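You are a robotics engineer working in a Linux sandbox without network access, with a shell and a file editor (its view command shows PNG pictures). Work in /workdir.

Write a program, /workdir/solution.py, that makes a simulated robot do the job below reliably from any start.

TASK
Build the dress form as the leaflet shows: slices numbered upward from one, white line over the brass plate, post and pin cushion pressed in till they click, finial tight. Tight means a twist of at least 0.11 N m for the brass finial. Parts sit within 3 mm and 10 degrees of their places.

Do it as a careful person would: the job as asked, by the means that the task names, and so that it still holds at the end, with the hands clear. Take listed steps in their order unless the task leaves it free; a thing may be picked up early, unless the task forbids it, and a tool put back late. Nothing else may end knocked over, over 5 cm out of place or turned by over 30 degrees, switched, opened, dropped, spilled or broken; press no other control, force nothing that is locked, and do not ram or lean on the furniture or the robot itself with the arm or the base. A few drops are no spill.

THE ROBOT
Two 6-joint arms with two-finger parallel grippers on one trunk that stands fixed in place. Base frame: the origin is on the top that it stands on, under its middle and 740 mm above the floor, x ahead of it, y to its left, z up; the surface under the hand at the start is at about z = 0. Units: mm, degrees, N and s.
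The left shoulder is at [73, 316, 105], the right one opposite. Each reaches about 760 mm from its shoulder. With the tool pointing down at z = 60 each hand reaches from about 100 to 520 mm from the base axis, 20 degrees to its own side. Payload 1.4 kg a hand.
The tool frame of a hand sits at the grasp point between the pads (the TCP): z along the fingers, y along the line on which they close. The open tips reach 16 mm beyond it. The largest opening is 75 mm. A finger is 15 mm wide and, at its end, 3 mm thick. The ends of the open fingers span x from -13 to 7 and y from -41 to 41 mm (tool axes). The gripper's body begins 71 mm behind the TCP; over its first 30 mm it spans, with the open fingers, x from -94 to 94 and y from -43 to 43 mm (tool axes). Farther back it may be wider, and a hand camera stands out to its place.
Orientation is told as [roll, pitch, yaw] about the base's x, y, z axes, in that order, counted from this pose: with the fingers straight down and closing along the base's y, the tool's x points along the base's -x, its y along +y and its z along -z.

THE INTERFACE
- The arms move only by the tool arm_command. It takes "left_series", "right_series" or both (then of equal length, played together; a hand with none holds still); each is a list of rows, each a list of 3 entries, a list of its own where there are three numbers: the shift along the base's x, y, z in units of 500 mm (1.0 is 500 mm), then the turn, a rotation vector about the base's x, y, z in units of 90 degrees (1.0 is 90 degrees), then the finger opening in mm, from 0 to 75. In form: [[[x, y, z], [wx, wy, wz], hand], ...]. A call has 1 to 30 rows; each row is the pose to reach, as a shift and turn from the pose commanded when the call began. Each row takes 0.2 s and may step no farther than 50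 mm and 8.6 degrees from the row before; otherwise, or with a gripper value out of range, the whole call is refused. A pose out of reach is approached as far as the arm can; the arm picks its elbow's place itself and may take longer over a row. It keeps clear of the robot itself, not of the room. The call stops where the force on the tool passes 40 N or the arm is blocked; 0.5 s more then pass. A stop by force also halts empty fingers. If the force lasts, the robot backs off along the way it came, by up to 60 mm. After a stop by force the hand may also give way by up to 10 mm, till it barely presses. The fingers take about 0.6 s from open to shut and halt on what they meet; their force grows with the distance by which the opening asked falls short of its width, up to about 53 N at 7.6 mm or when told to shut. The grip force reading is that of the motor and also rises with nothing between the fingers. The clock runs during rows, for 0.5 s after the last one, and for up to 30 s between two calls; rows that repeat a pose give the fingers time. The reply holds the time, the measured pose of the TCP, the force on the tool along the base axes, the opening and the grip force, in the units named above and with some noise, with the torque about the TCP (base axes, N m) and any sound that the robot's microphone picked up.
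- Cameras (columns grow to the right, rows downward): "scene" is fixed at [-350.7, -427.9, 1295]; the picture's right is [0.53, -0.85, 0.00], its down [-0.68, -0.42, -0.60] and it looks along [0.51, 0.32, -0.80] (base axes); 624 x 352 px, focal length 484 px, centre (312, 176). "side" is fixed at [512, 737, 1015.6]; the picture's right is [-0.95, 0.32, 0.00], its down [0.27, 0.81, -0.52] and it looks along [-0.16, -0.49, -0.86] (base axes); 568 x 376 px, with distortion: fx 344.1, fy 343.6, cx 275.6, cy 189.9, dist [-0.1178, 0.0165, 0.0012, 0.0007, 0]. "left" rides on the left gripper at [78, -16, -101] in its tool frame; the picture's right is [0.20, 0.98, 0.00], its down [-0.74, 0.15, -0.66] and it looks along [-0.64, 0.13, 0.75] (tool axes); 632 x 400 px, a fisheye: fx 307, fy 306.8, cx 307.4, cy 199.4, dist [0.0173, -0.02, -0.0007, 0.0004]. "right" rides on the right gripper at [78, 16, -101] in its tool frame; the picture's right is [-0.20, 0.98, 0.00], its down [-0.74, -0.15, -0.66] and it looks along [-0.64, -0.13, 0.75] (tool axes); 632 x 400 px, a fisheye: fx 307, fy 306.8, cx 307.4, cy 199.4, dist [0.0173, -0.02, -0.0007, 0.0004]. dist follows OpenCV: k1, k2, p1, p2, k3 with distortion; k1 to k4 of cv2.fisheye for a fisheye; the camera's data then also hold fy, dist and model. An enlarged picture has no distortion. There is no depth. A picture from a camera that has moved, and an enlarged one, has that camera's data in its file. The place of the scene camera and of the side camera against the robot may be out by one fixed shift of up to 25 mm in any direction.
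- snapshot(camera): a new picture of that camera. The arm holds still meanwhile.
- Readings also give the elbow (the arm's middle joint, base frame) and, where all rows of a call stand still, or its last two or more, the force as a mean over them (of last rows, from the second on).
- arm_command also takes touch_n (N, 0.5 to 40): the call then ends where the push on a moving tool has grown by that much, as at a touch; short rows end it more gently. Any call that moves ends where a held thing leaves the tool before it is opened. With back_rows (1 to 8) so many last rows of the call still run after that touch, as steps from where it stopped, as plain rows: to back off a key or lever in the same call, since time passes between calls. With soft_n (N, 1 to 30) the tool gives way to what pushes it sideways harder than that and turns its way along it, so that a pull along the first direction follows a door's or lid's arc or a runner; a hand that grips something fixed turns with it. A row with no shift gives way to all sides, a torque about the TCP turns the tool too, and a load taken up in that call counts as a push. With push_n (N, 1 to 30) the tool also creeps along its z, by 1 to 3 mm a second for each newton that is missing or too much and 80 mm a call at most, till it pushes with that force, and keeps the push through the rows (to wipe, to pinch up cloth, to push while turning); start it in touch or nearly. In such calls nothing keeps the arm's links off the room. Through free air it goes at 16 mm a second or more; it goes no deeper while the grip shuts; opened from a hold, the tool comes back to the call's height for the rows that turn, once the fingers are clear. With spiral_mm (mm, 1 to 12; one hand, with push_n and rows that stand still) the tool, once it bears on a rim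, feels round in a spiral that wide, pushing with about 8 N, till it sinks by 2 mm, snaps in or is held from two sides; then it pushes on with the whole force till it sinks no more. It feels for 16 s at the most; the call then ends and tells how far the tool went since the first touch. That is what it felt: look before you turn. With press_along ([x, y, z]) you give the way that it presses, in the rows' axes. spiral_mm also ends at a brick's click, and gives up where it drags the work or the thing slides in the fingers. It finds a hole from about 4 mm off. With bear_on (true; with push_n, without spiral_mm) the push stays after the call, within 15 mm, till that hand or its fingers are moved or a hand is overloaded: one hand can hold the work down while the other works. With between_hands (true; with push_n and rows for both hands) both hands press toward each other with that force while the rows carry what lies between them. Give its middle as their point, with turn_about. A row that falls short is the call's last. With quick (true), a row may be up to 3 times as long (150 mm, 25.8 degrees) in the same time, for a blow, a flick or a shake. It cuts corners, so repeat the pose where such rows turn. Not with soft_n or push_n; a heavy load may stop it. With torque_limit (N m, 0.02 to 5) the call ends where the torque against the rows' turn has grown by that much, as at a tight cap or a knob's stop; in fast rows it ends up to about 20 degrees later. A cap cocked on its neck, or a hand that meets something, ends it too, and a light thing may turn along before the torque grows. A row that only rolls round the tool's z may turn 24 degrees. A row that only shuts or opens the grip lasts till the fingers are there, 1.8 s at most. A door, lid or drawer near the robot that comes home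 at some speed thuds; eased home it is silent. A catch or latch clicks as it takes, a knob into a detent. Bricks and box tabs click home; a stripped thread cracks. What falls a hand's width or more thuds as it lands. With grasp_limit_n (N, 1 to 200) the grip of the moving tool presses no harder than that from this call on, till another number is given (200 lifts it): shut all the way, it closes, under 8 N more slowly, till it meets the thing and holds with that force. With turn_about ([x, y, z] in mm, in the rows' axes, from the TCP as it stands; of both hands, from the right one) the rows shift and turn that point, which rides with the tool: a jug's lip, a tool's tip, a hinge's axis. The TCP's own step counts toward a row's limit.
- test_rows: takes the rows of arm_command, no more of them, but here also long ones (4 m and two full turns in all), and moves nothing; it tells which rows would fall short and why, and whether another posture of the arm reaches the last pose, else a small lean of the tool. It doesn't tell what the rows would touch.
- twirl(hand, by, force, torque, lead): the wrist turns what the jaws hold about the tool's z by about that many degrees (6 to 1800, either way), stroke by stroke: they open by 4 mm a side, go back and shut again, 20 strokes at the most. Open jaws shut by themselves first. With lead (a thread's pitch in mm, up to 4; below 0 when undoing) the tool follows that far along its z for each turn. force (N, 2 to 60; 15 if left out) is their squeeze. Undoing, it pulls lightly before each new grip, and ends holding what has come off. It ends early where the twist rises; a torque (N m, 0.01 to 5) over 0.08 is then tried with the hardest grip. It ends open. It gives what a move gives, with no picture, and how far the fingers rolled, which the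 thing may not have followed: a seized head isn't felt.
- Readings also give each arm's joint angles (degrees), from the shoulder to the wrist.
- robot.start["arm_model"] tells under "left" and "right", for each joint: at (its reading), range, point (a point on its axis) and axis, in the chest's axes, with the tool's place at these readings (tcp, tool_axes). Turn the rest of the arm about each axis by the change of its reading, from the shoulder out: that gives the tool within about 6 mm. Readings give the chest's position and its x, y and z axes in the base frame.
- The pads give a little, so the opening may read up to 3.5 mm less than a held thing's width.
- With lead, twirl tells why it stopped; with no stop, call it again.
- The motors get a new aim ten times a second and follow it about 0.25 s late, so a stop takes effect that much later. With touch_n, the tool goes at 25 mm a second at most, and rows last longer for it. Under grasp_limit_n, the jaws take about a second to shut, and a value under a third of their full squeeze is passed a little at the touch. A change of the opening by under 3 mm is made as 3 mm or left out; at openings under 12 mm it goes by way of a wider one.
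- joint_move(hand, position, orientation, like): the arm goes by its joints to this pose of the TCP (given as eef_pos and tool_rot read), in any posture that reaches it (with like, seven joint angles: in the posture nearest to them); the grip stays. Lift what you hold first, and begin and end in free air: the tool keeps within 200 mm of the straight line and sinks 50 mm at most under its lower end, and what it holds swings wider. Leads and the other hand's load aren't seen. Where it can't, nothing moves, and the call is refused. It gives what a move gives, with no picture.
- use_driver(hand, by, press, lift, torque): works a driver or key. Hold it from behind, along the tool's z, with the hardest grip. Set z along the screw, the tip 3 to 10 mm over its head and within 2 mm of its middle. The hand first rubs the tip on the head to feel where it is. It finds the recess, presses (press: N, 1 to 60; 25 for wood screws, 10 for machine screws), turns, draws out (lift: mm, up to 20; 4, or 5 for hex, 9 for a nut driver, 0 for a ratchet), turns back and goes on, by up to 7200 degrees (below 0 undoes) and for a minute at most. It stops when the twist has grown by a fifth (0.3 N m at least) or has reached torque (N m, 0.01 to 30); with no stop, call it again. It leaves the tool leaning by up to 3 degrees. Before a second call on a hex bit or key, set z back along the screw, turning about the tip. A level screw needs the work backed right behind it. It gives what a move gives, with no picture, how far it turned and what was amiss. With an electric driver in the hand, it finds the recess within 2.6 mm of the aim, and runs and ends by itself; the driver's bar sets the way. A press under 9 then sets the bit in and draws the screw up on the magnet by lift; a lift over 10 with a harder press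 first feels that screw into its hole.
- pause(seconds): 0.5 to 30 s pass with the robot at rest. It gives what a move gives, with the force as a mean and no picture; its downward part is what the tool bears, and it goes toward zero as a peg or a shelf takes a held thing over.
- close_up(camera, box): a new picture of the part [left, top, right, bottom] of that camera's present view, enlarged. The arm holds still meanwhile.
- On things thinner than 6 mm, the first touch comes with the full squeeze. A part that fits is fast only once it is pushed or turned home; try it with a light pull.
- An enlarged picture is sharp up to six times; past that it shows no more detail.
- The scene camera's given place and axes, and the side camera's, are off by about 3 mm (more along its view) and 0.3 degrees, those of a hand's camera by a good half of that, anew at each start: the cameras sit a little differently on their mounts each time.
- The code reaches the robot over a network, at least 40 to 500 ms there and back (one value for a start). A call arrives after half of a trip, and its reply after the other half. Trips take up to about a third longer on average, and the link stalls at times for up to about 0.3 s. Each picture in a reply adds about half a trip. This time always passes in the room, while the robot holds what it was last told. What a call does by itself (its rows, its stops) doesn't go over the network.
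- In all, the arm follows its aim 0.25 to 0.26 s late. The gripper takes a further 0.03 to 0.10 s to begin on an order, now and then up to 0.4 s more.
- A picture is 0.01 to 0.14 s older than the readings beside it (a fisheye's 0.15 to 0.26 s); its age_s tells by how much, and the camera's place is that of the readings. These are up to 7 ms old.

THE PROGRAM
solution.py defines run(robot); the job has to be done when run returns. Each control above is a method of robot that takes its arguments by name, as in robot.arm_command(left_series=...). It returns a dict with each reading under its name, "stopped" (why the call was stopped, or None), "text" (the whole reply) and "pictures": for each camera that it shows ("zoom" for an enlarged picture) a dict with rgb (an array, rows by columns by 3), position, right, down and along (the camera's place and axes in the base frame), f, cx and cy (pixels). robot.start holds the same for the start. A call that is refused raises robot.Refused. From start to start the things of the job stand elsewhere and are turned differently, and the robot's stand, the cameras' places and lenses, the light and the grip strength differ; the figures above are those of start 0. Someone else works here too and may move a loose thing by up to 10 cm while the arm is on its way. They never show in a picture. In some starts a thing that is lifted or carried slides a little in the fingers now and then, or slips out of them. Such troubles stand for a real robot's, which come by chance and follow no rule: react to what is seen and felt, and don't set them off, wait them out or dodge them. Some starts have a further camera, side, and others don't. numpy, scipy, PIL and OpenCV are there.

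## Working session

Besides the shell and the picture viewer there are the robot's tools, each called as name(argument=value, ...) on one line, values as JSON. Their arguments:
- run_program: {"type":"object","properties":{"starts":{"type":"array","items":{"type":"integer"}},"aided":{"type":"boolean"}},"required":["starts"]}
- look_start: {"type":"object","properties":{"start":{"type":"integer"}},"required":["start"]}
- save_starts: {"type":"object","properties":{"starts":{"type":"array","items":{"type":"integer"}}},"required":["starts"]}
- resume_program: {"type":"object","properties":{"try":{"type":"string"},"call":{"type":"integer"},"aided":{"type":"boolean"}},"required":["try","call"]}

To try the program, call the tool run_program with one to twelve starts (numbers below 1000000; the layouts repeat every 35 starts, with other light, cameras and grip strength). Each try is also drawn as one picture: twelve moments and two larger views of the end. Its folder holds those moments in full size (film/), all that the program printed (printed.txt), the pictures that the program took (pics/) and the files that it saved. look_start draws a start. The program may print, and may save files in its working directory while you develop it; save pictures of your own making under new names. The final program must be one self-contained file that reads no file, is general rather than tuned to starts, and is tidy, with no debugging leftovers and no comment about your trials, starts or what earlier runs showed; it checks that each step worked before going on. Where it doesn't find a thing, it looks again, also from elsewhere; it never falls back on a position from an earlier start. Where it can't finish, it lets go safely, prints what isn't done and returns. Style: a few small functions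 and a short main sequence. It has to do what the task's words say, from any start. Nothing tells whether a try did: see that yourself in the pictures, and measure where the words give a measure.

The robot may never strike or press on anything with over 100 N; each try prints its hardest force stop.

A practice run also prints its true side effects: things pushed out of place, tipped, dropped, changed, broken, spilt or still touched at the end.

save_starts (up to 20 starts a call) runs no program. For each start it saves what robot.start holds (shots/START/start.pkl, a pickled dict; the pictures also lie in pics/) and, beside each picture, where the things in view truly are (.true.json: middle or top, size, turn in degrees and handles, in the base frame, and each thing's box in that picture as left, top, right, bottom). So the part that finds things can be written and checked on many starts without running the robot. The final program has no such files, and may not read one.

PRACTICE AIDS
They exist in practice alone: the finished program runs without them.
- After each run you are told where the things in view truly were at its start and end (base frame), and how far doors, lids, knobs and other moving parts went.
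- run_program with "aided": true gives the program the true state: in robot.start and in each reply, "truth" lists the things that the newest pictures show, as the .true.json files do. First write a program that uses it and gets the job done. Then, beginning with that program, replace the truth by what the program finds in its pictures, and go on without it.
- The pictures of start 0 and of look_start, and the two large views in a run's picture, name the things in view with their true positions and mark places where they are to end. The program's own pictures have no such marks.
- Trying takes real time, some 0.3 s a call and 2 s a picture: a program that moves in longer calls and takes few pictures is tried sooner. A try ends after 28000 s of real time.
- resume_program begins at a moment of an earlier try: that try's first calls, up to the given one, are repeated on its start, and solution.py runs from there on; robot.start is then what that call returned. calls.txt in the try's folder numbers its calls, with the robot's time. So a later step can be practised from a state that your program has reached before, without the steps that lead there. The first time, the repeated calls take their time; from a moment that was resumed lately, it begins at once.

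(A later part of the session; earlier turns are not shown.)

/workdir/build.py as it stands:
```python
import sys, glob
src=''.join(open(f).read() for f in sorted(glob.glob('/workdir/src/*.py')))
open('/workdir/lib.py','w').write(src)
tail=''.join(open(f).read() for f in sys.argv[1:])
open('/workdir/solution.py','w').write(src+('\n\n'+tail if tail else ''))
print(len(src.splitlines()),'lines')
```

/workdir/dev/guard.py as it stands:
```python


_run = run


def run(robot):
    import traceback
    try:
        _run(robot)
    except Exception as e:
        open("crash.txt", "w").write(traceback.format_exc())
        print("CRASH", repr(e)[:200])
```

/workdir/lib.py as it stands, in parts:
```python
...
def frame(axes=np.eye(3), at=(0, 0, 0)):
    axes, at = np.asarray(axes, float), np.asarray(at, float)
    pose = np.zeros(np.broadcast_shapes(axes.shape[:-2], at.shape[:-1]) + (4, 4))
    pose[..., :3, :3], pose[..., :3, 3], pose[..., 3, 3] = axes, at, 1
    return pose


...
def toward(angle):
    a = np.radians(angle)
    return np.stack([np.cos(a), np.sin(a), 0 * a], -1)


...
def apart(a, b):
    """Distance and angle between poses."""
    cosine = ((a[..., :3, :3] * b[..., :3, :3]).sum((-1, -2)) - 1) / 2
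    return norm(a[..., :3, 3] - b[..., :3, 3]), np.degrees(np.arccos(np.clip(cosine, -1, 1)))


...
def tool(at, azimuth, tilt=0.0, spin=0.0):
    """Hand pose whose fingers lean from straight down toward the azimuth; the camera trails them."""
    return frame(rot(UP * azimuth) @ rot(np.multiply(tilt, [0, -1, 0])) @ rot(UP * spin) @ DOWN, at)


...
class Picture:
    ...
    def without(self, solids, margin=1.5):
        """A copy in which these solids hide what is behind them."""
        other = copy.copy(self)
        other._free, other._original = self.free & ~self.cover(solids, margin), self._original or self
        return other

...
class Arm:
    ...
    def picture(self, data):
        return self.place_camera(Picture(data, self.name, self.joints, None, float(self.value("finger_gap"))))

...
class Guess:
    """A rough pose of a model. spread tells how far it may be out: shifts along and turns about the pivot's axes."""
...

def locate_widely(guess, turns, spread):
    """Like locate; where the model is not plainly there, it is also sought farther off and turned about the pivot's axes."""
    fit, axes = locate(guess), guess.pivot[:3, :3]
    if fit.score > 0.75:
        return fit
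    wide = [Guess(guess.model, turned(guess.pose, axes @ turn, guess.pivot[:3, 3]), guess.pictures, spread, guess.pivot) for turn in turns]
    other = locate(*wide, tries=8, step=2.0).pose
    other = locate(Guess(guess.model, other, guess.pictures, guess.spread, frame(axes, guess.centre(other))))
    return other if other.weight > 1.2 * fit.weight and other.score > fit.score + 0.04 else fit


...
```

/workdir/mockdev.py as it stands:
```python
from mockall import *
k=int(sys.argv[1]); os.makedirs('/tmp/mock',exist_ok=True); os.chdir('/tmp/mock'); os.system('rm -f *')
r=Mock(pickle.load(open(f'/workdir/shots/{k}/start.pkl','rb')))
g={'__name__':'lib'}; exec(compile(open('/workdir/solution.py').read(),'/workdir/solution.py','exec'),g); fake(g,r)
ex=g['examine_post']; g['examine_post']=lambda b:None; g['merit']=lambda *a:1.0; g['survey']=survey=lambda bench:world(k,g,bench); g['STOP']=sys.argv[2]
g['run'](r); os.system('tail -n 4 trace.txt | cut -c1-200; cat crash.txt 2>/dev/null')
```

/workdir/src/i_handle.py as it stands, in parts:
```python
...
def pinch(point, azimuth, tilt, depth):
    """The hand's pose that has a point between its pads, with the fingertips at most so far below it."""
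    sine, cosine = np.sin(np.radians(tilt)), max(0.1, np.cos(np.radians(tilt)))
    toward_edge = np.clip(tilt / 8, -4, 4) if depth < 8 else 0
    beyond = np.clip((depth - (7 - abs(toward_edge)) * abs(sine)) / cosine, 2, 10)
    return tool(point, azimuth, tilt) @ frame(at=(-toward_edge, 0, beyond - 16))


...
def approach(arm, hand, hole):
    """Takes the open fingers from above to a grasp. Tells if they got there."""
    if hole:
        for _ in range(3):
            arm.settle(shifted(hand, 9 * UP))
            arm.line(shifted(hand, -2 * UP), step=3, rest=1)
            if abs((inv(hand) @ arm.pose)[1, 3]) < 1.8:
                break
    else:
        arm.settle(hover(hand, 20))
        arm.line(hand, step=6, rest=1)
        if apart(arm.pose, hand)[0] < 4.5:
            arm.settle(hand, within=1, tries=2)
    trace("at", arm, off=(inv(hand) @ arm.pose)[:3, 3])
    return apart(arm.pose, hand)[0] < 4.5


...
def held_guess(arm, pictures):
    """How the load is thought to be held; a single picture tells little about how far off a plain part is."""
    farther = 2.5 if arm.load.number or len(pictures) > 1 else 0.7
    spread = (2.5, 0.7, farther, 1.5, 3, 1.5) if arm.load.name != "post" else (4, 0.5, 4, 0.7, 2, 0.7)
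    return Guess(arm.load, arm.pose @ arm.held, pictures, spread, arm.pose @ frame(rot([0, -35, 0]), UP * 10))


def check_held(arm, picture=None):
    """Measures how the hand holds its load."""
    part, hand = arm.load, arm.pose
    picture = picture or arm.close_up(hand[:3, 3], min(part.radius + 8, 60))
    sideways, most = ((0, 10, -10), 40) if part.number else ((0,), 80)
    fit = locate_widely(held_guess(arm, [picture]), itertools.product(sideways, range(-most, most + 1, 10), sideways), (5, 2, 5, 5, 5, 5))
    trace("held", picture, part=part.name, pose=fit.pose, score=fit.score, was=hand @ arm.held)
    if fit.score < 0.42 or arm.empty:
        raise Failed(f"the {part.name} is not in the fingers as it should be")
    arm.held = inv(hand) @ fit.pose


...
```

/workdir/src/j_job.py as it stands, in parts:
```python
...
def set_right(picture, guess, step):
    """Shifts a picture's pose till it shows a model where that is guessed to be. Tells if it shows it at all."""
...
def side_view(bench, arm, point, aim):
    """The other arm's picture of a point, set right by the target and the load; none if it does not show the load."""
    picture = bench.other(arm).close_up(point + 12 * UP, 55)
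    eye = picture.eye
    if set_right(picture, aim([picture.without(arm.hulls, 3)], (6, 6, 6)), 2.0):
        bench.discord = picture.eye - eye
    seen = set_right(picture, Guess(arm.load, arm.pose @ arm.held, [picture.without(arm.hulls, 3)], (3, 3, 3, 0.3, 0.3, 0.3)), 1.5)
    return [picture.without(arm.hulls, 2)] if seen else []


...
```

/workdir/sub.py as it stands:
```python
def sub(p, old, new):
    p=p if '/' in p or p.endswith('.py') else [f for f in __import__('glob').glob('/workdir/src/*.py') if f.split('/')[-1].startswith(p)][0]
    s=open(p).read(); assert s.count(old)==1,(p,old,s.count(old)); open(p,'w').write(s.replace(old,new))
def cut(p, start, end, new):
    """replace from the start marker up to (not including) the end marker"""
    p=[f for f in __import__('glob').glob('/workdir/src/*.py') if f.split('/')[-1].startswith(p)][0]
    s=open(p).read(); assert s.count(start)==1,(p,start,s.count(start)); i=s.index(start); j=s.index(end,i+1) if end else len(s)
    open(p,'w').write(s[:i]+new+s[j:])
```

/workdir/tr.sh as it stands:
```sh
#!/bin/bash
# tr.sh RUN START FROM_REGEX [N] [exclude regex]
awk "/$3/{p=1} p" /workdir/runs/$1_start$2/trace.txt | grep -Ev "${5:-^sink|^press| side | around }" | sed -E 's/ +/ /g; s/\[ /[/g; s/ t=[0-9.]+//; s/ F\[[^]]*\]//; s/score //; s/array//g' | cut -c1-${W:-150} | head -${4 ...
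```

View /workdir/v/a.png

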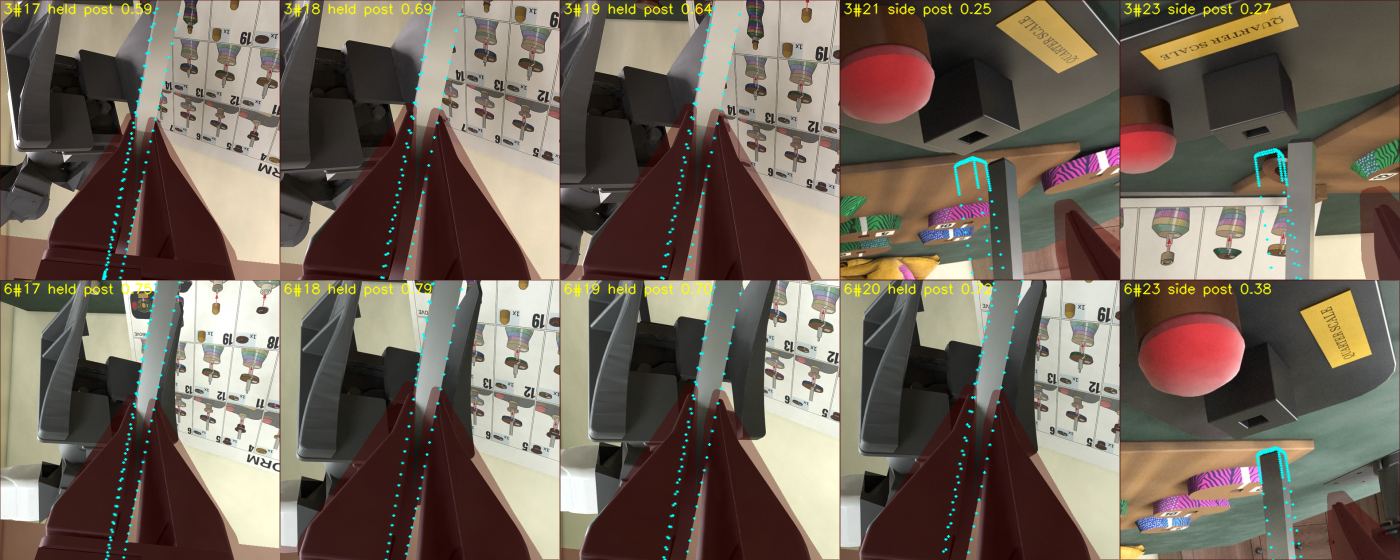

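```bash
cd /workdir && export OMP_NUM_THREADS=1 OPENBLAS_NUM_THREADS=1 && cat > e1.py <<'E'
from sub import *
sub('e_',"def locate_widely(guess, turns, spread):","def locate_widely(guess, turns, spread, plain=0.75):")
sub('e_',"if fit.score > 0.75:","if fit.score > plain:")
sub('i_',"""    fit = locate_widely(held_guess(arm, [picture]), itertools.product(sideways, range(-most, most + 1, 10), sideways), (5, 2, 5, 5, 5, 5))
""","""    turns = itertools.product(sideways, range(-most, most + 1, 10), sideways)
    fit = locate_widely(held_guess(arm, [picture]), turns, (5, 2, 5, 5, 5, 5), 0.45 if part.name == "post" else 0.75)
""")
sub('j_',"""    seen = set_right(picture, Guess(arm.load, arm.pose @ arm.held, [picture.without(arm.hulls, 3)], (3, 3, 3, 0.3, 0.3, 0.3)), 1.5)
    return [picture.without(arm.hulls, 2)] if seen else []
""","""    if not set_right(picture, Guess(arm.load, arm.pose @ arm.held, [picture.without(arm.hulls, 3)], (3, 3, 3, 0.3, 0.3, 0.3)), 1.5):
        if arm.load is not bench.post:
            return []
        check_held(arm, picture.without(arm.hulls, 3))
    return [picture.without(arm.hulls, 2)]
""")
E
python3 e1.py; grep -h ' side post score' runs/035_start*/trace.txt | awk '{ if ($8+0>30 || $9+0>30 && $9+0<60) print}' | sed -E 's/ +/ /g; s/\[ /[/g' | awk '$8+0>30{printf "%s ",$5}'; echo; W=150 ./tr.sh 035 3 'fetch.*slice 10' 36 '^press|^sink| around | side '
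```

```text
0.78 0.79 0.81 0.80 0.73 0.86 0.81 0.80 0.80 0.80 0.84 0.82 0.85 0.85 0.81 0.81 0.82 0.82 0.86 0.84 0.83 0.78 0.82 0.86 0.79 0.79 0.80 0.78 0.84 0.76 0.81 0.82 0.78 0.80 0.84 0.80 0.81 0.75 0.81 0.79 0.81 0.84 0.76 0.84 0.81 0.77 0.73 0.74 0.73 0.79 0.61 0.59 0.51 0.51 0.78 0.74 0.69 0.65 0.70 0.75 0.72 0.70 0.70 0.72 0.71 0.69 0.72 0.67 0.70 0.74 0.68 0.72 0.74 0.65 0.54 0.68 0.69 0.45 0.44 0.51 0.71 0.63 0.68 0.72 0.74 0.61 0.57 0.71 0.69 0.54 0.75 0.68 0.75 0.75 0.78 0.81 0.77 0.77 0.80 0.78 0.79 0.79 0.76 0.80 0.80 0.83 0.79 0.82 0.80 0.79 0.79 0.79 0.76 0.79 0.82 0.82 0.72 0.74 0.76 0.54 0.56 0.55 0.25 0.27 0.72 0.65 0.79 0.80 0.82 0.75 0.67 0.71 0.74 0.74 0.84 0.80 0.77 0.86 0.87 0.81 0.84 0.85 0.86 0.88 0.84 0.86 0.82 0.86 0.89 0.73 0.71 0.70 0.68 0.62 0.62 0.38 0.19 0.79 0.62 0.76 0.74 0.76 0.76 0.76 0.88 0.85 0.88 0.89 0.82 0.84 0.91 0.89 0.91 0.60 0.81 0.88 0.87 0.74 0.74 0.73 0.65 0.64 0.60 0.62 
fetch left [343. 512.4 86.6] gap 41.6 part=slice 10 cost=[3.8 3.4] tilt=45.0
#187 look slice 10 1.09 at [347.6 480.1 8.5] lean 0 moved [0.8 0.7 -0.1] [0.4 0. -0.1]
at left [334.2 484. 31.9] gap 24.6 off=[-0.4 -1.2 1.2]
gripped left [334.2 484.2 31.6] gap 16.7 want=17.7
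#188 held slice 10 0.93 at [332.2 460.6 62.1] lean 0 moved [0.5 1.1 -0.4] [-0.1 -0. 0.4]
#189 held slice 10 0.91 at [333.5 137.1 286.3] lean 0 moved [0.4 -0.3 -0.1] [-0.1 0.2 0.2]
#190 held slice 10 0.93 at [333. 136.1 271.5] lean 0 moved [-0.2 -0. -0.3] [-0. 0. 0.1]
#193 align slice 10 0.89 at [332.8 136.1 271.6] lean 0 moved [-0.1 0.1 0. ] [0.1 0. -0.1] | post [331.6 135.2 7.4] 0.87
error left [337.4 150.8 295.5] gap 16.7 error=[-1.5 0.3 1.1] turn=[-0.1 -0.1 -0.1]
#194 held slice 10 0.93 at [332.2 135.6 270.8] lean 0 moved [0.1 0.3 0.1] [-0.1 -0. -0. ]
#197 align slice 10 0.90 at [332.1 135.7 270.9] lean 0 moved [-0.2 0.1 0. ] [0.1 0. -0. ] | post [331.6 135.5 7.6] 0.87
error left [336.5 150. 294.7] gap 16.7 error=[-0.5 0.2 0.3] turn=[0.2 0.1 -0. ]
#198 seat slice 10 0.80 at [332.8 136.4 186.8] lean 0 moved [1.2 0.9 0.2] [0.1 -0.1 -0.6]
== checkpoint call 886 cpu=293 before after mount slice 10
== mount {'part': 'slice 11', 'cpu': 293}
restage left [317.4 166.2 332.6] gap 23.6 part=slice 11 to=[270. -60. 8.] cost=12.9
#199 look slice 11 1.14 at [260.6 -218.5 10.9] lean 1 moved [-1.1 -2.6 2.5] [-0.2 0.1 -0.2]
at left [283. -213.3 36.4] gap 43.7 off=[-0.9 -1.1 -0.4]
gripped left [283.8 -213.8 35.8] gap 35.6 want=36.3
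#200 held slice 11 0.92 at [259.7 -197.1 64. ] lean 0 moved [-0.1 -0.4 0.5] [0.2 -0.1 0. ]
#201 held slice 11 0.93 at [249.4 -60.1 67.1] lean 0 moved [-0.2 -0. -0.7] [-0. 0.1 -0.1]
put left [264.7 -38. 33.7] gap 35.6 off=[-0.3 -1.3 -0.6]
#202 look slice 11 1.16 at [268.6 -61.3 9.3] lean 0 moved [-1.4 -1.3 1.3] [-0.3 -0.3 -0.5]
fetch left [242.6 -36.1 87.3] gap 43.6 part=slice 11 cost=[7.4 7.1] tilt=40.0
#203 look slice 11 1.13 at [269.8 -62. 9.4] lean 0 moved [1.2 -0.7 0. ] [-0.2 0.1 0.2]
at left [282.9 -56.3 33.7] gap 22.6 off=[-0. 0.2 0.4]
gripped left [282.3 -57.4 33.3] gap 13.9 want=15.3
#204 held slice 11 0.96 at [268.7 -38.9 63.6] lean 1 moved [0.4 -1.8 -0.1] [-0.1 0.2 -0.1]
#205 held slice 11 0.93 at [332. 134.1 286.1] lean 1 moved [-0.1 -0. -0.1] [-0.8 0.5 0.1]
#206 held slice 11 0.94 at [331.4 135.9 270.3] lean 0 moved [-0.1 0.1 0. ] [-0.4 0.4 0.1]
#209 align slice 11 0.93 at [331.3 136. 270.3] lean 1 moved [-0.1 0.1 0. ] [0. 0.1 0. ] | post [331.3 135.2 7.4] 0.81
error left [335. 148.9 294.7] gap 13.8 error=[-0.6 -0.5 -0.1] turn=[-0.2 -0.5 0.2]
#210 seat slice 11 0.86 at [332.5 136.3 199.5] lean 0 moved [1.2 1.2 0.1] [0.1 -0.2 1.3]
== checkpoint call 933 cpu=304 before after mount slice 11
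== mount {'part': 'slice 12', 'cpu': 304}
restage left [318.5 160.9 334.9] gap 20.7 part=slice 12 to=[390. 380. 8.] cost=11.2
```

```bash
cd /workdir && W=150 ./tr.sh 035 3 'mount.*slice 10' 26 '^press|^sink| around | side '; grep -h -A3 'look slice 1[012]' runs/03[235]_start*/trace.txt | grep -E '^at|^gripped|FAILED' | sed -E 's/ +/ /g; s/\[ /[/g; s/ t=[0-9.]+//; s/ F\[[^]]*\]//; s/(left|right) \[[^]]*\]//' | tr '\n' ' ' | sed 's/at  gap/\n/g' | awk '{print}' | grep -E 'want=(1[0-9]|2[0-9]|3[0-9])\.' | grep -B0 -E 'FAILED' | cut -c1-140
```

```text
== mount {'part': 'slice 10', 'cpu': 268}
restage left [311.8 148.1 246. ] gap 67.3 part=slice 10 to=[350. 480. 8.] cost=8.4
#175 look slice 10 1.11 at [268.4 390.6 7.9] lean 0 moved [-0.4 1.5 0.1] [0.4 0.1 0.1]
at left [291.2 383.9 32.1] gap 41.2 off=[0.6 -0.3 -0.1]
gripped left [291.7 384.2 32. ] gap 34.6 want=34.5
!! call 813 [] stopped in row 6 (left hand): the held thing left the tool; the commanded pose is now the measured one
FAILED the slice 10 slipped out of the fingers {}
FAILED the slice 10 slipped out of the fingers {}
#176 base base 0.83 at [333.6 136. 8.8] lean 0 moved [2. 0.5 1.3] [-0. -0.1 0.7]
#177 seat slice 10 0.19 at [332.4 136.1 187. ] lean 0 moved [-1. 0.1 -0.9] [-0.1 -0.3 0.2]
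#178 seat slice 10 0.15 at [333.7 135.8 252.1] lean 12 moved [0.4 -0.2 0.1] [-11.7 2. -1.2]
found [291. 364. 0.] {'slice 10': (1.0, ([262., 370., 14.]))}
restage left [212.4 298.5 122. ] gap 75.0 part=slice 10 to=[350. 480. 8.] cost=9.5
#183 look slice 10 1.06 at [261.3 370.4 8. ] lean 0 moved [-0.8 0.7 0.5] [0.3 0.3 -0.2]
at left [239.8 365.1 32.3] gap 41.9 off=[-0.6 -0.8 0.9]
gripped left [241.5 365.5 31.8] gap 34.6 want=34.5
#184 held slice 10 0.95 at [260.3 351. 64.4] lean 1 moved [0.2 0.8 -0.4] [-0.1 -0.3 0.5]
#185 held slice 10 0.88 at [337. 492.5 62.9] lean 0 moved [0.1 -0.1 -0.3] [-0.1 -0. 0.1]
put left [359.1 501.6 32.6] gap 34.6 off=[1.3 -0.4 -1.2]
#186 look slice 10 1.08 at [346.8 479.4 8.6] lean 0 moved [-3.2 -0.6 0.6] [-0.1 -0.2 1.4]
fetch left [343. 512.4 86.6] gap 41.6 part=slice 10 cost=[3.8 3.4] tilt=45.0
#187 look slice 10 1.09 at [347.6 480.1 8.5] lean 0 moved [0.8 0.7 -0.1] [0.4 0. -0.1]
at left [334.2 484. 31.9] gap 24.6 off=[-0.4 -1.2 1.2]
gripped left [334.2 484.2 31.6] gap 16.7 want=17.7
#188 held slice 10 0.93 at [332.2 460.6 62.1] lean 0 moved [0.5 1.1 -0.4] [-0.1 -0. 0.4]
#189 held slice 10 0.91 at [333.5 137.1 286.3] lean 0 moved [0.4 -0.3 -0.1] [-0.1 0.2 0.2]
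 25.1 off=[0.6 -0.5 0.7] gripped  gap 16.6 want=17.7 FAILED no way to grasp the finial {} FAILED no way to grasp the finial {} 
```

```bash
cd /workdir && f(){ grep -B$3 -m$4 "FAILED.*$2" runs/035_start$1/trace.txt | grep -Ev '^sink| side ' | sed -E 's/ +/ /g; s/\[ /[/g; s/ t=[0-9.]+//; s/score //' | uniq | cut -c1-165; echo; }; f 18 'missed the collar' 4 3; f 6 'missed' 4 1; f 18 'missed the neck ring' 4 3; f 1 'missed' 4 1;  f 18 'sits badly' 14 1
```

```text
== mount {'part': 'collar', 'cpu': 146}
fetch left [258.5 301.2 192.3] F[0.1 0.5 0.4] gap 40.1 part=collar cost=[2. 0.] tilt=40.0
#50 look collar 0.69 at [462.6 558.5 7.7] lean 0 moved [0.6 0.3 0.7] [-0.5 -0.7 0. ]
at left [465.6 554.4 28.8] F[-1.2 -0.1 0.7] gap 40.1 off=[-3.2 -3. -1.8]
FAILED the fingers missed the collar {}
#51 base base 0.77 at [318. 322.9 9.8] lean 0 moved [0.2 0.4 0.4] [-0. 0. -0.4]
fetch left [273. 430.3 111. ] F[-1. 0. -0.7] gap 75.1 part=collar cost=[2.7 0. ] tilt=40.0
#52 look collar 0.74 at [462.5 558.1 7.9] lean 0 moved [-0.1 -0.4 0.2] [-0. -0.2 0. ]
at left [465.7 553.5 28.7] F[-1.1 -0.5 -0.4] gap 41.9 off=[-2.7 -3.3 -1.9]
FAILED the fingers missed the collar {}

== mount {'part': 'neck', 'cpu': 262}
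restage right [256. 22.6 350.7] F[-0.2 -0.7 -0.8] gap 74.8 part=neck to=[170. -20. -0.8] cost=2.9
#195 look neck 0.86 at [563.9 -165.1 -0.4] lean 0 moved [-0.5 2.3 1. ] [-0.6 1.3 -0. ]
at right [560.5 -165.4 23.7] F[-0.1 -0.3 0.6] gap 40.0 off=[-1.9 0.7 -4.3]
FAILED the fingers missed the neck {}

== mount {'part': 'neck ring', 'cpu': 288}
fetch left [288.4 319.6 298. ] F[-0.2 0.2 -1.1] gap 39.8 part=neck ring cost=[1.8 0. ] tilt=50.0
#261 look neck ring 0.79 at [497.3 821.1 1. ] lean 1 moved [1.2 4.6 1.7] [0.9 -0.2 0. ]
at left [490.8 814.9 17.8] F[-0.6 -1.7 -0.2] gap 43.7 off=[0.1 0.2 -0.9]
FAILED the fingers missed the neck ring {}
#262 base base 0.76 at [318.1 323.3 8.2] lean 0 moved [0.5 -0.5 1.3] [-0. -0. -0.5]
fetch left [260.8 455.7 79.4] F[0.1 -0.4 0. ] gap 74.7 part=neck ring cost=[2.6 0. ] tilt=50.0
#263 look neck ring 0.77 at [503.5 835.6 2.5] lean 0 moved [6.2 14.5 1.5] [-0.5 0.3 -0. ]
at left [492.1 824.3 38.4] F[-0.1 -0.6 -0.4] gap 43.7 off=[-9.8 0. -18.6]
FAILED the fingers missed the neck ring {}

== mount {'part': 'slice 5', 'cpu': 181}
fetch left [292. 251.1 337.1] F[0.4 0.5 -0.7] gap 25.9 part=slice 5 cost=[4.7 4.3] tilt=40.0
#109 look slice 5 1.06 at [249.1 596.4 8. ] lean 0 moved [1.4 1.2 0.4] [-0. -0.3 -0.2]
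at left [243.6 581.9 32. ] F[0.2 -0.8 0.8] gap 23.0 off=[0.4 -0.8 0.5]
FAILED the fingers missed the slice 5 {}

error left [308.8 338.6 295.5] F[-1.5 0.2 -0.9] gap 18.5 error=[0.5 0.8 0. ] turn=[0.3 -0.1 0. ]
!! call 443 ['heard: thud'] None
#105 seat slice 2 0.70 at [316.4 324.9 83.5] lean 1 moved [-0.9 0.2 1.8] [0.6 -0.2 3. ]
== checkpoint call 446 cpu=188 before after mount slice 2
== mount {'part': 'slice 3', 'cpu': 188}
fetch left [296.7 333.4 329.7] F[0.3 -0.9 -1. ] gap 27.5 part=slice 3 cost=[5.5 2.3] tilt=45.0
#106 look slice 3 1.13 at [444.9 300.5 0.8] lean 0 moved [6.8 -7.4 0.4] [0.1 -0.1 4.9]
at left [451.8 316.3 23.5] F[-0.5 0. 1.3] gap 27.5 off=[0.7 1.2 1.2]
gripped left [451.5 315.5 22.5] F[-0.6 -0.2 0.9] gap 18.2 want=19.4
#107 held slice 3 0.93 at [426.4 310.4 50.4] lean 17 moved [4.1 -3. -1.6] [-10.7 -13.6 1.9]
FAILED the slice 3 sits badly in the fingers {}
```

```bash
cd /workdir && export OMP_NUM_THREADS=1 OPENBLAS_NUM_THREADS=1 && cat > e1.py <<'E'
from sub import *
sub('i_',"""    return tool(point, azimuth, tilt) @ frame(at=(-toward_edge, 0, beyond - 16))""","""    return tool(point + 0.3 * toward_edge * toward(azimuth), azimuth, tilt) @ frame(at=(-toward_edge, 0, beyond - 16))""")
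sub('i_',"""        if apart(arm.pose, hand)[0] < 4.5:
            arm.settle""","""        if apart(arm.pose, hand)[0] < 7:
            arm.settle""")
E
python3 e1.py; cat src/h_table.py src/h_ufind.py; cat mockall.py | head -40
```

```text
# ---------------------------------------------------------------- mapping the table

def tones(colours):
    """Brightness, redness and yellowness of logarithmic colours."""
    red, green, blue = np.moveaxis(colours, -1, 0)
    return np.stack([0.6 * green, red - green, green - blue], -1)


def overhead(pictures, places):
    """Tones at places: the median of the pictures that see them best; nan where none does."""
    if len(places) > 80:
        return np.concatenate([overhead(pictures, half) for half in np.array_split(places, 2)])
    layers, merits = [], []
    for picture in pictures:
        pixels, away = picture.project(places), picture.eye - places
        layers.append(picture.colours(pixels, cv2.GaussianBlur(picture.rgb, None, 0.6)))
        merits.append((picture.shows(pixels) * away[..., 2] / norm(away) ** 2).astype(np.float32))
    best = np.argsort(merits, 0)[-5:]
    hidden = np.take_along_axis(np.array(merits), best, 0) <= 0
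    layers = np.ma.array(np.take_along_axis(np.array(layers), best[..., None], 0), mask=np.stack([hidden] * 3, -1))
    return tones(np.log(np.ma.median(layers, 0).filled(np.nan) + 25))


def inside(points, xs, ys):
    return (points[..., 0] > xs[0]) & (points[..., 0] < xs[1]) & (points[..., 1] > ys[0]) & (points[..., 1] < ys[1])


def pattern_places(images, places, pattern, turns, count, allowed=True):
    """Level poses at which a pattern of weighted rectangles (weight, xs, ys) answers images of places best."""
    cell = norm(places[0][1, 0] - places[0][0, 0])
    reach = int(max(np.hypot(np.abs(xs).max(), np.abs(ys).max()) for _, xs, ys in pattern) / cell)
    grid = np.moveaxis(np.indices((2 * reach + 1,) * 2) - reach, 0, -1) * cell
    masks = [[weight * inside(grid @ rot(UP * turn)[:2, :2], xs, ys) for weight, xs, ys in pattern] for turn in turns]
    kernels = [sum(mask / np.count_nonzero(mask) for mask in group) for group in masks]
    images = [np.nan_to_num(image, nan=np.nanmedian(image)).astype(np.float32) for image in images]
    best, which = 0, 0
    for index, (image, kernel) in enumerate(itertools.product(images, kernels)):
        answer = cv2.filter2D(image, -1, kernel) * allowed
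        best, which = np.maximum(best, answer), np.where(answer > best, index, which)
    layer, turn = np.divmod(which, len(turns))
    peaks = sorted(map(tuple, np.argwhere((best == ndimage.maximum_filter(best, reach)) & (best > 0))), key=lambda peak: -best[peak])
    return [flat(places[layer[peak]][peak], turns[turn[peak]]) for peak in peaks[:count]]


def best_views(pictures, point, count):
    away = np.array([picture.eye for picture in pictures]) - point
    merit = [picture.shows(picture.project(point)) for picture in pictures] * away[:, 2] / norm(away) ** 2
    return [pictures[i] for i in np.argsort(-merit)[:count] if merit[i] > 0]


def find_boards(pictures):
    """Poses of the two boards; they are redder than what is around them."""
    places = np.dstack([Ground.PLACES, np.full(Ground.SHAPE, BOARD)])[::2, ::2]
    board, (x, y) = tray(), BOARD_SIZE / 2
    pattern = [(1, (-x, x), (-y, y)), (-1, (-x - 30, x + 30), (-y - 30, y + 30))]
    fits = []
    for pose in pattern_places([overhead(pictures, places)[..., 1].clip(-0.15, 0.2)], [places], pattern, range(-44, 46, 2), 4):
        views = best_views(pictures, pose[:3, 3], 12)
        fit = locate(Guess(board, shifted(pose, -BOARD * UP), views, (3, 3, 6, 1, 1, 1)), step=2.5)
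        fits.append(locate(Guess(board, fit.pose, views, (2, 2, 2, 1, 1, 1))))
    fits = sorted(fits, key=lambda fit: -fit.score)
    trace("boards", [round(fit.score, 2) for fit in fits])
    if len(fits) < 2 or fits[1].score < 0.3:
        raise Failed("the boards are not seen")
    return np.array([fit.pose for fit in fits[:2]])


def level(bench, pictures, points):
    """Moves the frame so that a nearly level plane through some points comes to z = 0. Returns that move."""
    x, y, z = np.linalg.lstsq(points * [1, 1, 0] + UP, points[:, 2], rcond=None)[0]
    move = frame(rot(np.degrees([-y, x, 0]))) @ frame(at=-z * UP)
    for arm in bench.arms:
        arm.stand = move @ arm.stand
    for thing in [*pictures, *(thing for thing in [bench.base, *bench.parts] if thing.pose is not None)]:
        thing.pose = move @ thing.pose
    return move


def leaflet_heights(pictures, points):
    """Heights of the leaflet: the leaning plane with most of the high landmarks, as wide as it is bright."""
    high = points[points[:, 2] > 50]
    if len(high) < 20:
        raise Failed("the leaflet is not seen")
    triples = high[np.random.default_rng(0).integers(len(high), size=(300, 3))]
    normals = unit(np.cross(triples[:, 1] - triples[:, 0], triples[:, 2] - triples[:, 0]))
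    near = np.abs(high @ normals.T - np.sum(normals * triples[:, 0], 1)) < 4 * norm(normals) - 1e-3
    sheet = high[near[:, near.sum(0).argmax()]]
    centre, normal = sheet.mean(0), np.linalg.svd(sheet - sheet.mean(0), full_matrices=False)[2][2]
    across = unit(np.cross(normal, UP))
    upward, steps = np.cross(across, normal), np.mean(np.percentile(sheet @ across, [1, 99])) + np.arange(-45, 46 + LEAFLET) - LEAFLET / 2
    strip = centre + (steps - centre @ across)[:, None, None] * across + (np.arange(10, 50, 3) - centre[2])[:, None] * upward / upward[2]
    rises = np.nan_to_num(ndimage.gaussian_filter1d(overhead(pictures, strip)[..., 0], 2, 0, 1)).mean(1)
    middle = steps[np.argmax(rises[:-LEAFLET] - rises[LEAFLET:])] + LEAFLET / 2
    trace("leaflet", np.round([len(sheet), middle - steps.mean(), np.max(rises[:-LEAFLET] - rises[LEAFLET:]) * 100]))
    heights = centre @ normal / normal[2] - Ground.PLACES @ normal[:2] / normal[2]
    return np.clip(heights, 0, 275) * (np.abs(Ground.PLACES @ across[:2] - middle) < LEAFLET / 2 + 2)


def map_table(bench, pictures, points):
    """Levels the frame on the table and maps the boards, the leaflet, the cloths and the walls."""
    boards = find_boards(pictures)
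    move = level(bench, pictures, apply(boards, tray().solid[::2]).reshape(-1, 3))
    boards, bench.floor = [flat(pose[:3, 3] * [1, 1, 0], heading(pose[:3, 0])) for pose in move @ boards], Ground()
    for pose in boards:
        bench.floor = bench.floor.with_solid(apply(pose, tray().solid))
    image, wood = overhead(pictures, bench.floor.surface[::2, ::2]).repeat(2, 0).repeat(2, 1), bench.floor.heights > 0
    bench.centre, bench.wood = np.mean(boards, 0)[:3, 3], np.nanmedian(image[wood], 0)
    mat = np.nanmedian(image[(bench.floor.grown(60).heights > 0) & ~wood, 1])
    redness = (image[..., 1] - mat) / (bench.wood[1] - mat)
    regions, _ = ndimage.label(Ground(redness < 0.25).opened(16).heights + bench.floor.grown(130).heights)
    local = apply(inv(boards[0]), bench.floor.surface)
    (_, right), (back, left) = np.percentile(local[regions == regions[wood][0], :2], [0.02, 99.98], 0)
    feet = apply(inv(boards[0]), [arm.foot for arm in bench.arms])[:, 1]
    walls = ~inside(local, (-np.inf, back - 12), (min(right + 12, feet.min() - 115), max(left - 12, feet.max() + 115)))
    cloths = Ground((redness > 0.5) & (bench.floor.grown(12).heights == 0)).opened(36).grown(10).heights
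    leaflet = Ground(leaflet_heights(pictures, apply(move, points)))
    bench.sheet = leaflet.surface[(leaflet.heights > 25) & (leaflet.heights < 275)][::13]
    bench.fixed = Ground(np.max([900 * walls, 45 * cloths, leaflet.heights], 0))


# ---------------------------------------------------------------- finding the kit

def isolation(image, radius, but):
    """How much each cell differs from those at a radius from it, in all but so many of twelve directions."""
    centre = cv2.GaussianBlur(image, None, radius / 5 / Ground.CELL)
    around = np.rint(toward(np.arange(0.0, 360, 30))[:, :2] * radius / Ground.CELL).astype(int)
    return np.nan_to_num(np.sort([norm(centre - np.roll(centre, offset, (0, 1))) for offset in around], 0)[but])


def grounded(part, pose, floor):
    """A pose raised or lowered till the part touches the floor."""
    points = apply(pose, part.solid)
    return shifted(pose, UP * np.max(floor.at(points) - points[:, 2]))


def postures(part, middle, floor, rest, yaws):
    """Ways in which a part may rest with its middle over a point; on a step in the floor it may also lean."""
    around = toward(np.arange(0.0, 360, 15))
    uphill = floor.at(middle + np.array([0.5, 1])[:, None, None] * part.radius * around).sum(0) @ around
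    leans = np.arange(0, np.degrees(np.arctan2(BOARD, 0.6 * part.radius)), 8) if norm(uphill) > 1 else [0]
    turns = [rot(angle * unit(np.cross(uphill, UP))) @ rot(UP * yaw) @ rot([0, rest, 0]) for angle in leans for yaw in yaws]
    poses = [grounded(part, frame(turn, middle) @ frame(at=-UP * part.height / 2), floor) for turn in turns]
    return poses + [shifted(pose, -BOARD * UP) for pose in poses[:len(yaws)] if len(leans) > 1]


def print_match(part, pose, pictures):
    """How well a slice's number matches what the pictures show in the place of its label."""
    middle, half = label_of(part.number)
    dots = np.pad(np.unpackbits(np.frombuffer(bytes.fromhex(NUMERALS[part.number - 1]), np.uint8)).reshape(16, 16), 1)
    grid = middle + np.pad(np.moveaxis(np.indices((24, 24)), 0, -1) - 11.5, ((0, 0), (0, 0), (0, 1))) * half / 10
    matches = []
    for picture in pictures:
        grain = norm(apply(pose, middle) - picture.eye) / picture.focal[0]
        seen = picture.colours(picture.project(apply(pose, grid))).mean(2)
        ink = cv2.GaussianBlur(dots.astype(np.float32), None, 0.3 + 0.7 * grain)
        matches.append(cv2.matchTemplate(seen, -ink, cv2.TM_CCOEFF_NORMED).max())
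    return float(np.mean(matches))


def unlike(bench, part, tone):
    """How far a tone is from a part's own; about 1 is usual."""
    return norm((tone - bench.wood - part.tint) / (np.array([0.22, 0.12, 0.17]) + 0.15 * np.abs(part.tint)))


def merit(bench, part, fit, pictures):
    """How plainly a fit shows that very part, by its edges and its number or colour."""
    if part.number:
        return fit.score + print_match(part, fit.pose, pictures) - 0.75
    if part.tint is None:
        return fit.score
    points = apply(fit.pose, 0.8 * part.solid + 0.1 * part.height * UP)
    tone = np.median([tones(picture.colours(picture.project(points), picture.smoothed(1))) for picture in pictures], (0, 1))
    return fit.score - 0.15 * max(0, unlike(bench, part, tone) - 1.2) - 0.06 * (45 < lean(fit.pose) < 135)


class Search:
    """Looks for things around a point, in pictures taken from several sides."""

    ENOUGH = 0.42

    def __init__(self, bench, pictures, centre, reach):
        hiding = [bench.sheet] + [part.points for part in bench.parts if part.mounted]
        self.bench, self.pictures = bench, [picture.without(hiding) for picture in pictures]
        self.found = {part: 1.0 for part in bench.parts if part.pose is not None}
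        (top, bottom), (left, right) = Ground.cells(centre + np.outer([-1, 1], [reach, reach, 0]))
        area = Ground().surface[max(top, 40):min(bottom, 430), left:right]
        self.places, self.open = [area + height * UP for height in (12, 20, 29)], bench.stand().at(area) < 1
        self.barred = bench.stand().grown(7)
        self.layers = [overhead(self.pictures, places) for places in self.places]
        self.brightness = [np.nan_to_num(layer[..., 0], nan=bench.wood[0]) for layer in self.layers]

    def fit(self, thing, poses, spread, count=4):
        """The best fit of a thing near any of some poses: its merit, the thing and its pose."""
        middles = [flat(apply(pose, UP * thing.height / 2), heading(pose[:3, 2])) for pose in poses]
        views = best_views(self.pictures, middles[0][:3, 3], count)
        if len(views) < 2:
            return -1.0, thing, poses[0]
        guesses = [Guess(thing, pose, views, spread, middle) for pose, middle in zip(poses, middles)]
        fit = locate(*guesses, tries=2 + len(poses) // 12, step=1.5)
        return merit(self.bench, thing, fit, views), thing, fit.pose

    def pattern(self, images, pattern, turns, count):
        return pattern_places(images, self.places, pattern, turns, count, self.open)

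    def taken(self, point):
        """Tells if what shows at a point is a fixed thing, the brass plate or a part that is known."""
        base = self.bench.base.pose
        if self.barred.at(point) > 0 or base is not None and inside(apply(inv(base), point), (-60, -24), (-37, 37)):
            return True
        return any(norm((part.points - point)[:, :2]).min() < 6 or norm((part.middle - point)[:2]) < 0.55 * part.radius
                   for part in self.found if part.radius < 60)

    def accept(self, fits):
        """Gives things their poses, the plainest first and one to a place."""
        for value, thing, pose in sorted(fits, key=lambda fit: -fit[0]):
            middle = apply(pose, UP * thing.height / 2)
            if value > 0.25 and thing not in self.found and (thing.radius > 60 or not self.taken(middle)):
                if value > self.ENOUGH + 0.04 * sum(norm(middle - place) < 15 for place in thing.missed):
                    thing.pose, self.found[thing] = pose, value
                elif all(norm((middle - hint)[:2]) > 80 for hint in thing.hints):
                    thing.hints.append(middle * [1, 1, 0])

    def base(self):
        brass = self.pattern([self.layers[0][..., 2]], [(1, (-9, 9), (-28, 28)), (-1, (-18, 18), (-37, 37))], range(0, 180, 4), 4)
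        poses = [pose @ flat((0, 0, PLATE - pose[2, 3]), turn) @ flat((42, 0, 0)) for pose in brass for turn in (0, 180)]
        return [self.fit(self.bench.base, [pose], (3, 3, 1, 0.2, 0.2, 3), 6) for pose in poses]

    def post(self):
        post, floor, fits = self.bench.post, self.bench.footing(), []
        for places, image in zip(self.places, self.brightness):
            bar = [(1, (-125, 125), (-4, 4)), (-1, (-125, 125), (-14, 14))]
            for middle in pattern_places([ndimage.white_tophat(image, 9).clip(0, 0.2)], [places], bar, range(0, 180, 2), 2, self.open):
                poses = [middle @ frame(rot(UP * turn) @ rot([0, 90, 0]), -5 * UP) @ frame(at=-UP * 126) for turn in (0, 180)]
                fits += [self.fit(post, [pose], (5, 2.5, 1.5, 1, 1, 1), 6) for pose in poses]
        return fits

    def slices(self, parts):
        marks = [(-1, (-5, 5), (-5, 5)), (0.7, (7, 18), (-2.5, 2.5)), (0.7, (-8, 8), (-25, -12)), (-0.4, (-16, 16), (-12, 14))]
        images = [(image - ndimage.median_filter(image, 15)).clip(-0.2, 0.2) for image in self.brightness[:2]]
        floor, fits = self.bench.footing(), []
        for pose in self.pattern(images, marks, range(0, 360, 10), 22):
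            value, _, pose = self.fit(MARKS, postures(MARKS, pose[:3, 3], floor, 0, [heading(pose[:3, 0])]), (3, 3, 3, 3, 3, 5))
            if value > 0.25:
                views = best_views(self.pictures, pose[:3, 3], 3)
                for part in sorted(parts, key=lambda part: -print_match(part, pose, views))[:3]:
                    fits.append(self.fit(part, [pose], (1, 1, 1.5, 3, 3, 3)))
        return fits

    def spots(self):
        """Places where something stands out from the floor, with its tone there; the plainest first."""
        spots = []
        for places, layer in zip(self.places, self.layers):
            strength = np.maximum(isolation(layer, 11, 1), isolation(layer, 28, 1)) * self.open
            peaks = (strength == ndimage.maximum_filter(strength, 13)) & (strength > 0.15)
            spots += zip(strength[peaks], places[peaks], cv2.medianBlur(cv2.medianBlur(layer, 5), 5)[peaks])
        return [spot[1:] for spot in sorted(spots, key=lambda spot: -spot[0])]

    def anywhere(self, part, spots, rests):
        """Fits of a part, resting in any of some ways, at the spots that may be it."""
        floor, tried, fits = self.bench.footing(), [], []
        for point, tone in spots:
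            fresh = not self.taken(point) and all(norm(point - other) > 10 for other in tried)
            if len(tried) < 20 and fresh and (part.number or unlike(self.bench, part, tone * [0, 1, 1] + (self.bench.wood + part.tint) * [1, 0, 0]) < 1.8):
                tried.append(point)
                for rest in rests:
                    yaws = range(0, 360, 15) if part.number or rest % 180 else [0]
                    fits.append(self.fit(part, postures(part, point, floor, rest, yaws), (7, 7, 1, 3, 3, 4 if len(yaws) > 1 else 0.1), 3))
        return fits

    def take_stock(self):
        """Finds what it can of the things whose poses are unknown."""
        parts = [part for part in self.bench.parts if part.pose is None]
        if self.bench.base.pose is None:
            self.accept(self.base())
        if self.bench.post in parts:
            self.accept(self.post())
        if any(part.number for part in parts):
            self.accept(self.slices([part for part in parts if part.number]))
        spots = self.spots()
        self.accept([fit for part in parts if part.tint for fit in self.anywhere(part, spots, [0])])
        for part in parts:
            if self.found.get(part, 0) < self.ENOUGH + 0.1 and (part.number and part not in self.found or len(part.rests) > 1):
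                known = [(self.found.pop(part), part, part.pose)] if part in self.found else []
                self.accept(known + self.anywhere(part, spots, part.rests[1:] or [0]))
import sys,os,time,pickle,traceback
from mock import *
import devlib
def world(k,g,bench):
    b,_=devlib.mapped(k); F=pickle.load(open(f'/workdir/data/found{k}.pkl','rb'))
    for a,c in zip(bench.arms,b.arms): a.errors,a.stand=c.errors,c.stand
    bench.centre,bench.wood,bench.sheet=b.centre,b.wood,b.sheet; bench.floor,bench.fixed=g['Ground'](b.floor.heights),g['Ground'](b.fixed.heights)
    for p in bench.parts+[bench.base]: p.pose=F[p.name]
    if bench.post.pose[1,2]>0: bench.post.pose=turned(bench.post.pose,UP*180,bench.post.middle)
def setup(k):
    os.makedirs(f'/tmp/mock{k}',exist_ok=True); os.chdir(f'/tmp/mock{k}')
    r=Mock(pickle.load(open(f'/workdir/shots/{k}/start.pkl','rb')))
    g={'__name__':'lib'}; exec(compile(open('/workdir/lib.py').read(),'/workdir/lib.py','exec'),g); fake(g,r)
    out=open('trace.txt','w'); notes=[]
    def trace(tag,what,**m):
        if tag in('restage','fetch','FAILED'): notes.append((tag,what,m)); print(tag,getattr(what,'name',what),m,file=out,flush=True)
        if tag=='FAILED': print(traceback.format_exc(),file=out,flush=True)
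    g['trace']=trace; g['merit']=lambda *a:1.0; g['print']=lambda *a:notes.append(('print',' '.join(map(str,a)),0))
    st=g['stroke']; g['stroke']=lambda *a:(st(*a),True)[1]; fg=g['finial_gap']; g['finial_gap']=lambda *a:(fg(*a),2)[1]
    def seek(bench,part):
        if part.pose is None: part.pose=shifted(last[part.name],2*(part.hints[0]-apply(last[part.name],UP*part.height/2))*[1,1,0]); part.pose=g['grounded'](part,part.pose,bench.floor); part.hints=[]
    last={}; lose=g['Thing'].lose; g['Thing'].lose=lambda s,*h:(last.__setitem__(s.name,s.pose),lose(s,*h)); g['seek']=seek
    g['examine_post']=lambda b:None; g['survey']=lambda bench:world(k,g,bench)
    return r,g,notes
if __name__=='__main__':
    for k in map(int,sys.argv[1:]):
        t=time.time(); r,g,notes=setup(k)
        try: g['run'](r)
        except Exception: traceback.print_exc(limit=-3)
        print(k,'calls',r.calls,f't{time.time()-t:.0f}','restaged:',[m['part'].replace('slice ','s') for tag,_,m in notes if tag=='restage'],
              'costly:',[(m['part'],round(m['cost'][0],1)) for tag,_,m in notes if tag=='fetch' and m['cost'][0]>7],sorted({w[:70] for tag,w,_ in notes if tag=='print'}),flush=True)
```

```bash
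cd /workdir && export OMP_NUM_THREADS=1 OPENBLAS_NUM_THREADS=1 && grep -h '^boards' runs/03*_start*/trace.txt | tr -d '{}' | sed 's/boards//' | tr '\n' ' '; python3 build.py dev/trace.py dev/full.py dev/guard.py; (timeout 550 python3 mockall.py 9 16 > /tmp/m1.txt 2>&1 &) ; /usr/bin/time -f %MkB timeout 550 python3 mockall.py 7 ; cat /tmp/m1.txt
```

```text
 [0.56, 0.48, 0.18, 0.11]   [0.59, 0.48, 0.17, 0.13]   [0.57, 0.47, 0.17, 0.12]   [0.57, 0.47, 0.17, 0.13]   [0.55, 0.48, 0.15, 0.15]   [0.59, 0.35, 0.14, 0.12]   [0.59, 0.47, 0.17, 0.13]   [0.61, 0.4, 0.18, 0.09]   [0.54, 0.51, 0.16, 0.15]   [0.66, 0.49, 0.17, 0.15]   [0.56, 0.49, 0.2, 0.09]   [0.6, 0.54, 0.12, 0.11]   [0.59, 0.59, 0.17, 0.16]   [0.56, 0.42, 0.12, 0.1]   [0.56, 0.41, 0.16, 0.15]   [0.62, 0.26, 0.13, 0.09]   [0.68, 0.34, 0.13, 0.09]   [0.59, 0.47, 0.15, 0.13]   [0.55, 0.5, 0.2, 0.19]   [0.63, 0.42, 0.17, 0.1]   [0.59, 0.52, 0.15, 0.14]   [0.63, 0.51, 0.16, 0.14]   [0.56, 0.49, 0.21, 0.14]   [0.59, 0.57, 0.17, 0.17]  2558 linesbash: /usr/bin/time: No such file or directory
```

```bash
cd /workdir && export OMP_NUM_THREADS=1 OPENBLAS_NUM_THREADS=1 && sed -i 's/fits\[1\].score < 0.3:/fits[1].score < 0.24:/' src/h_table.py && timeout 550 python3 -c "
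import sys,runpy,resource
sys.argv=['mockall.py','7','5']; runpy.run_path('mockall.py',run_name='__main__'); print(resource.getrusage(0).ru_maxrss//1000,'MB')"; cat /tmp/m1.txt
```

```text
7 calls 647 t155 restaged: ['pin cushion', 'post', 's1', 's2', 's4', 's5', 's6', 's7', 's9', 's10', 'neck ring dragged'] costly: [('slice 11', np.float64(7.4))] ['The dress form is built.']
5 calls 59 t68 restaged: ['stem dragged', 'stem dragged', 'stem dragged', 'stem', 's2'] costly: [] ['Giving up, as it went wrong 7 times. Not mounted: pin cushion, post, c', "Trying again: a pose is out of the left arm's reach", 'Trying again: no way to grasp the pin cushion']
297 MB
9 calls 664 t168 restaged: ['pin cushion', 'post', 'collar', 's1', 's2', 's3', 's4', 's5', 's9', 's10', 's12'] costly: [('slice 11', np.float64(7.4))] ['The dress form is built.', 'Trying again: the fingers missed the slice 10']
```

```bash
cd /workdir && export OMP_NUM_THREADS=1 OPENBLAS_NUM_THREADS=1 && cat /tmp/m1.txt | tail -1; python3 build.py dev/trace.py dev/full.py dev/guard.py && timeout 500 python3 mockdev.py 0 collar | tail -3; cat dev/full.py; pgrep -af mockall; df -h /workdir | tail -1
```

```text
9 calls 664 t168 restaged: ['pin cushion', 'post', 'collar', 's1', 's2', 's3', 's4', 's5', 's9', 's10', 's12'] costly: [('slice 11', np.float64(7.4))] ['The dress form is built.', 'Trying again: the fingers missed the slice 10']
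2558 lines
down left t=0.0 [325.8 131.5 179. ] F[ 0.1 -1.   0. ] gap 30.0 depth=103.8 want=103.0 off=[-0.9 -0. ] stopped=None
#30 seat collar score 0.90 at [330.2 129.8  31.9] lean 0 moved [0. 0. 0.] [0. 0. 0.]
== checkpoint call 135 t=0.0 cpu=29 before after mount collar


_persist = persist


def persist(bench, step, *args, **k):
    import time
    trace("==", step.__name__, part=args and args[0].name, cpu=round(time.process_time()))
    _persist(bench, step, *args, **k)
    checkpoint(bench, f"after {step.__name__} {args and args[0].name}")


def run(robot):
    bench = restored(robot) or Bench(Counted(robot))
    try:
        if bench.centre is None:
            persist(bench, survey)
            import pickle
            pickle.dump((bench.arms[0].robot.start, [{**p.__dict__, "_free": None, "_smoothed": {}} for p in bench.pictures]), open("survey2.pkl", "wb"))
        if not bench.cushion.mounted:
            if not getattr(bench, "located", 0):
                bench.located = 1
                persist(bench, locate_all)
            if STOP == "locate":
                return
            persist(bench, clear_way)
            persist(bench, turn_base)
        for part in bench.parts:
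            if not part.mounted:
                persist(bench, mount, part)
            if part.name == STOP:
                return
        print("The dress form is built.")
    except Missing as reason:
        print(f"Giving up, as {reason}. Not mounted:", ", ".join(part.name for part in bench.parts if not part.mounted))
    leave(bench)
    trace("end", bench.arms[0], calls=bench.arms[0].robot.calls)


STOP = None
5171 timeout 550 python3 mockall.py 9 16
/dev/vda        252G  6.8G   75G   9% /
```

```bash
cd /workdir && sleep 45; cat /tmp/m1.txt | tail -1; cut -c1-170 /tmp/mock16/trace.txt | sed 's/np.float64//g' | head -12
```

```text
16 calls 634 t141 restaged: ['s3', 'pin cushion dragged', 'pin cushion', 'post', 's1', 's4', 's5', 's7', 's9', 's10'] costly: [('slice 11', np.float64(7.3))] ['The dress form is built.']
restage left {'part': 'slice 3', 'to': array([390., 280.,   8.]), 'cost': (6.781214659223009)}
restage left {'part': 'pin cushion dragged', 'to': array([-100.,    0.,    0.]), 'cost': (33.72620482271806), 'tilt': (61.034999674351525), 'askew': n
restage left {'part': 'pin cushion', 'to': array([110., 620.,   0.]), 'cost': (12.936567734614952)}
fetch left {'part': 'pin cushion', 'cost': ((0.4194299554080919), (0.05579359177172824)), 'tilt': (9.999999999999975)}
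restage left {'part': 'post', 'to': array([147.6 ,  32.96,   5.  ]), 'cost': (9.628815104446689)}
fetch left {'part': 'post', 'cost': ((0.6612433741461767), (0.08981480271760536)), 'tilt': (65.0)}
fetch left {'part': 'collar', 'cost': ((0.4436489222193974), (0.07685186394906188)), 'tilt': (39.99999999999999)}
fetch left {'part': 'stem', 'cost': ((0.5291654334806064), (0.16511185849928475)), 'tilt': (39.99999999999999)}
restage left {'part': 'slice 1', 'to': array([130., 600.,   0.]), 'cost': (8.362929851989296)}
fetch left {'part': 'slice 1', 'cost': ((0.8014735076721887), (0.08981480271760625)), 'tilt': (39.99999999999999)}
fetch left {'part': 'slice 2', 'cost': ((0.6621404941069197), (0.08981480271760625)), 'tilt': (39.99999999999999)}
fetch left {'part': 'slice 3', 'cost': ((2.8024811451562774), (2.2310525737277063)), 'tilt': (39.99999999999999)}
```

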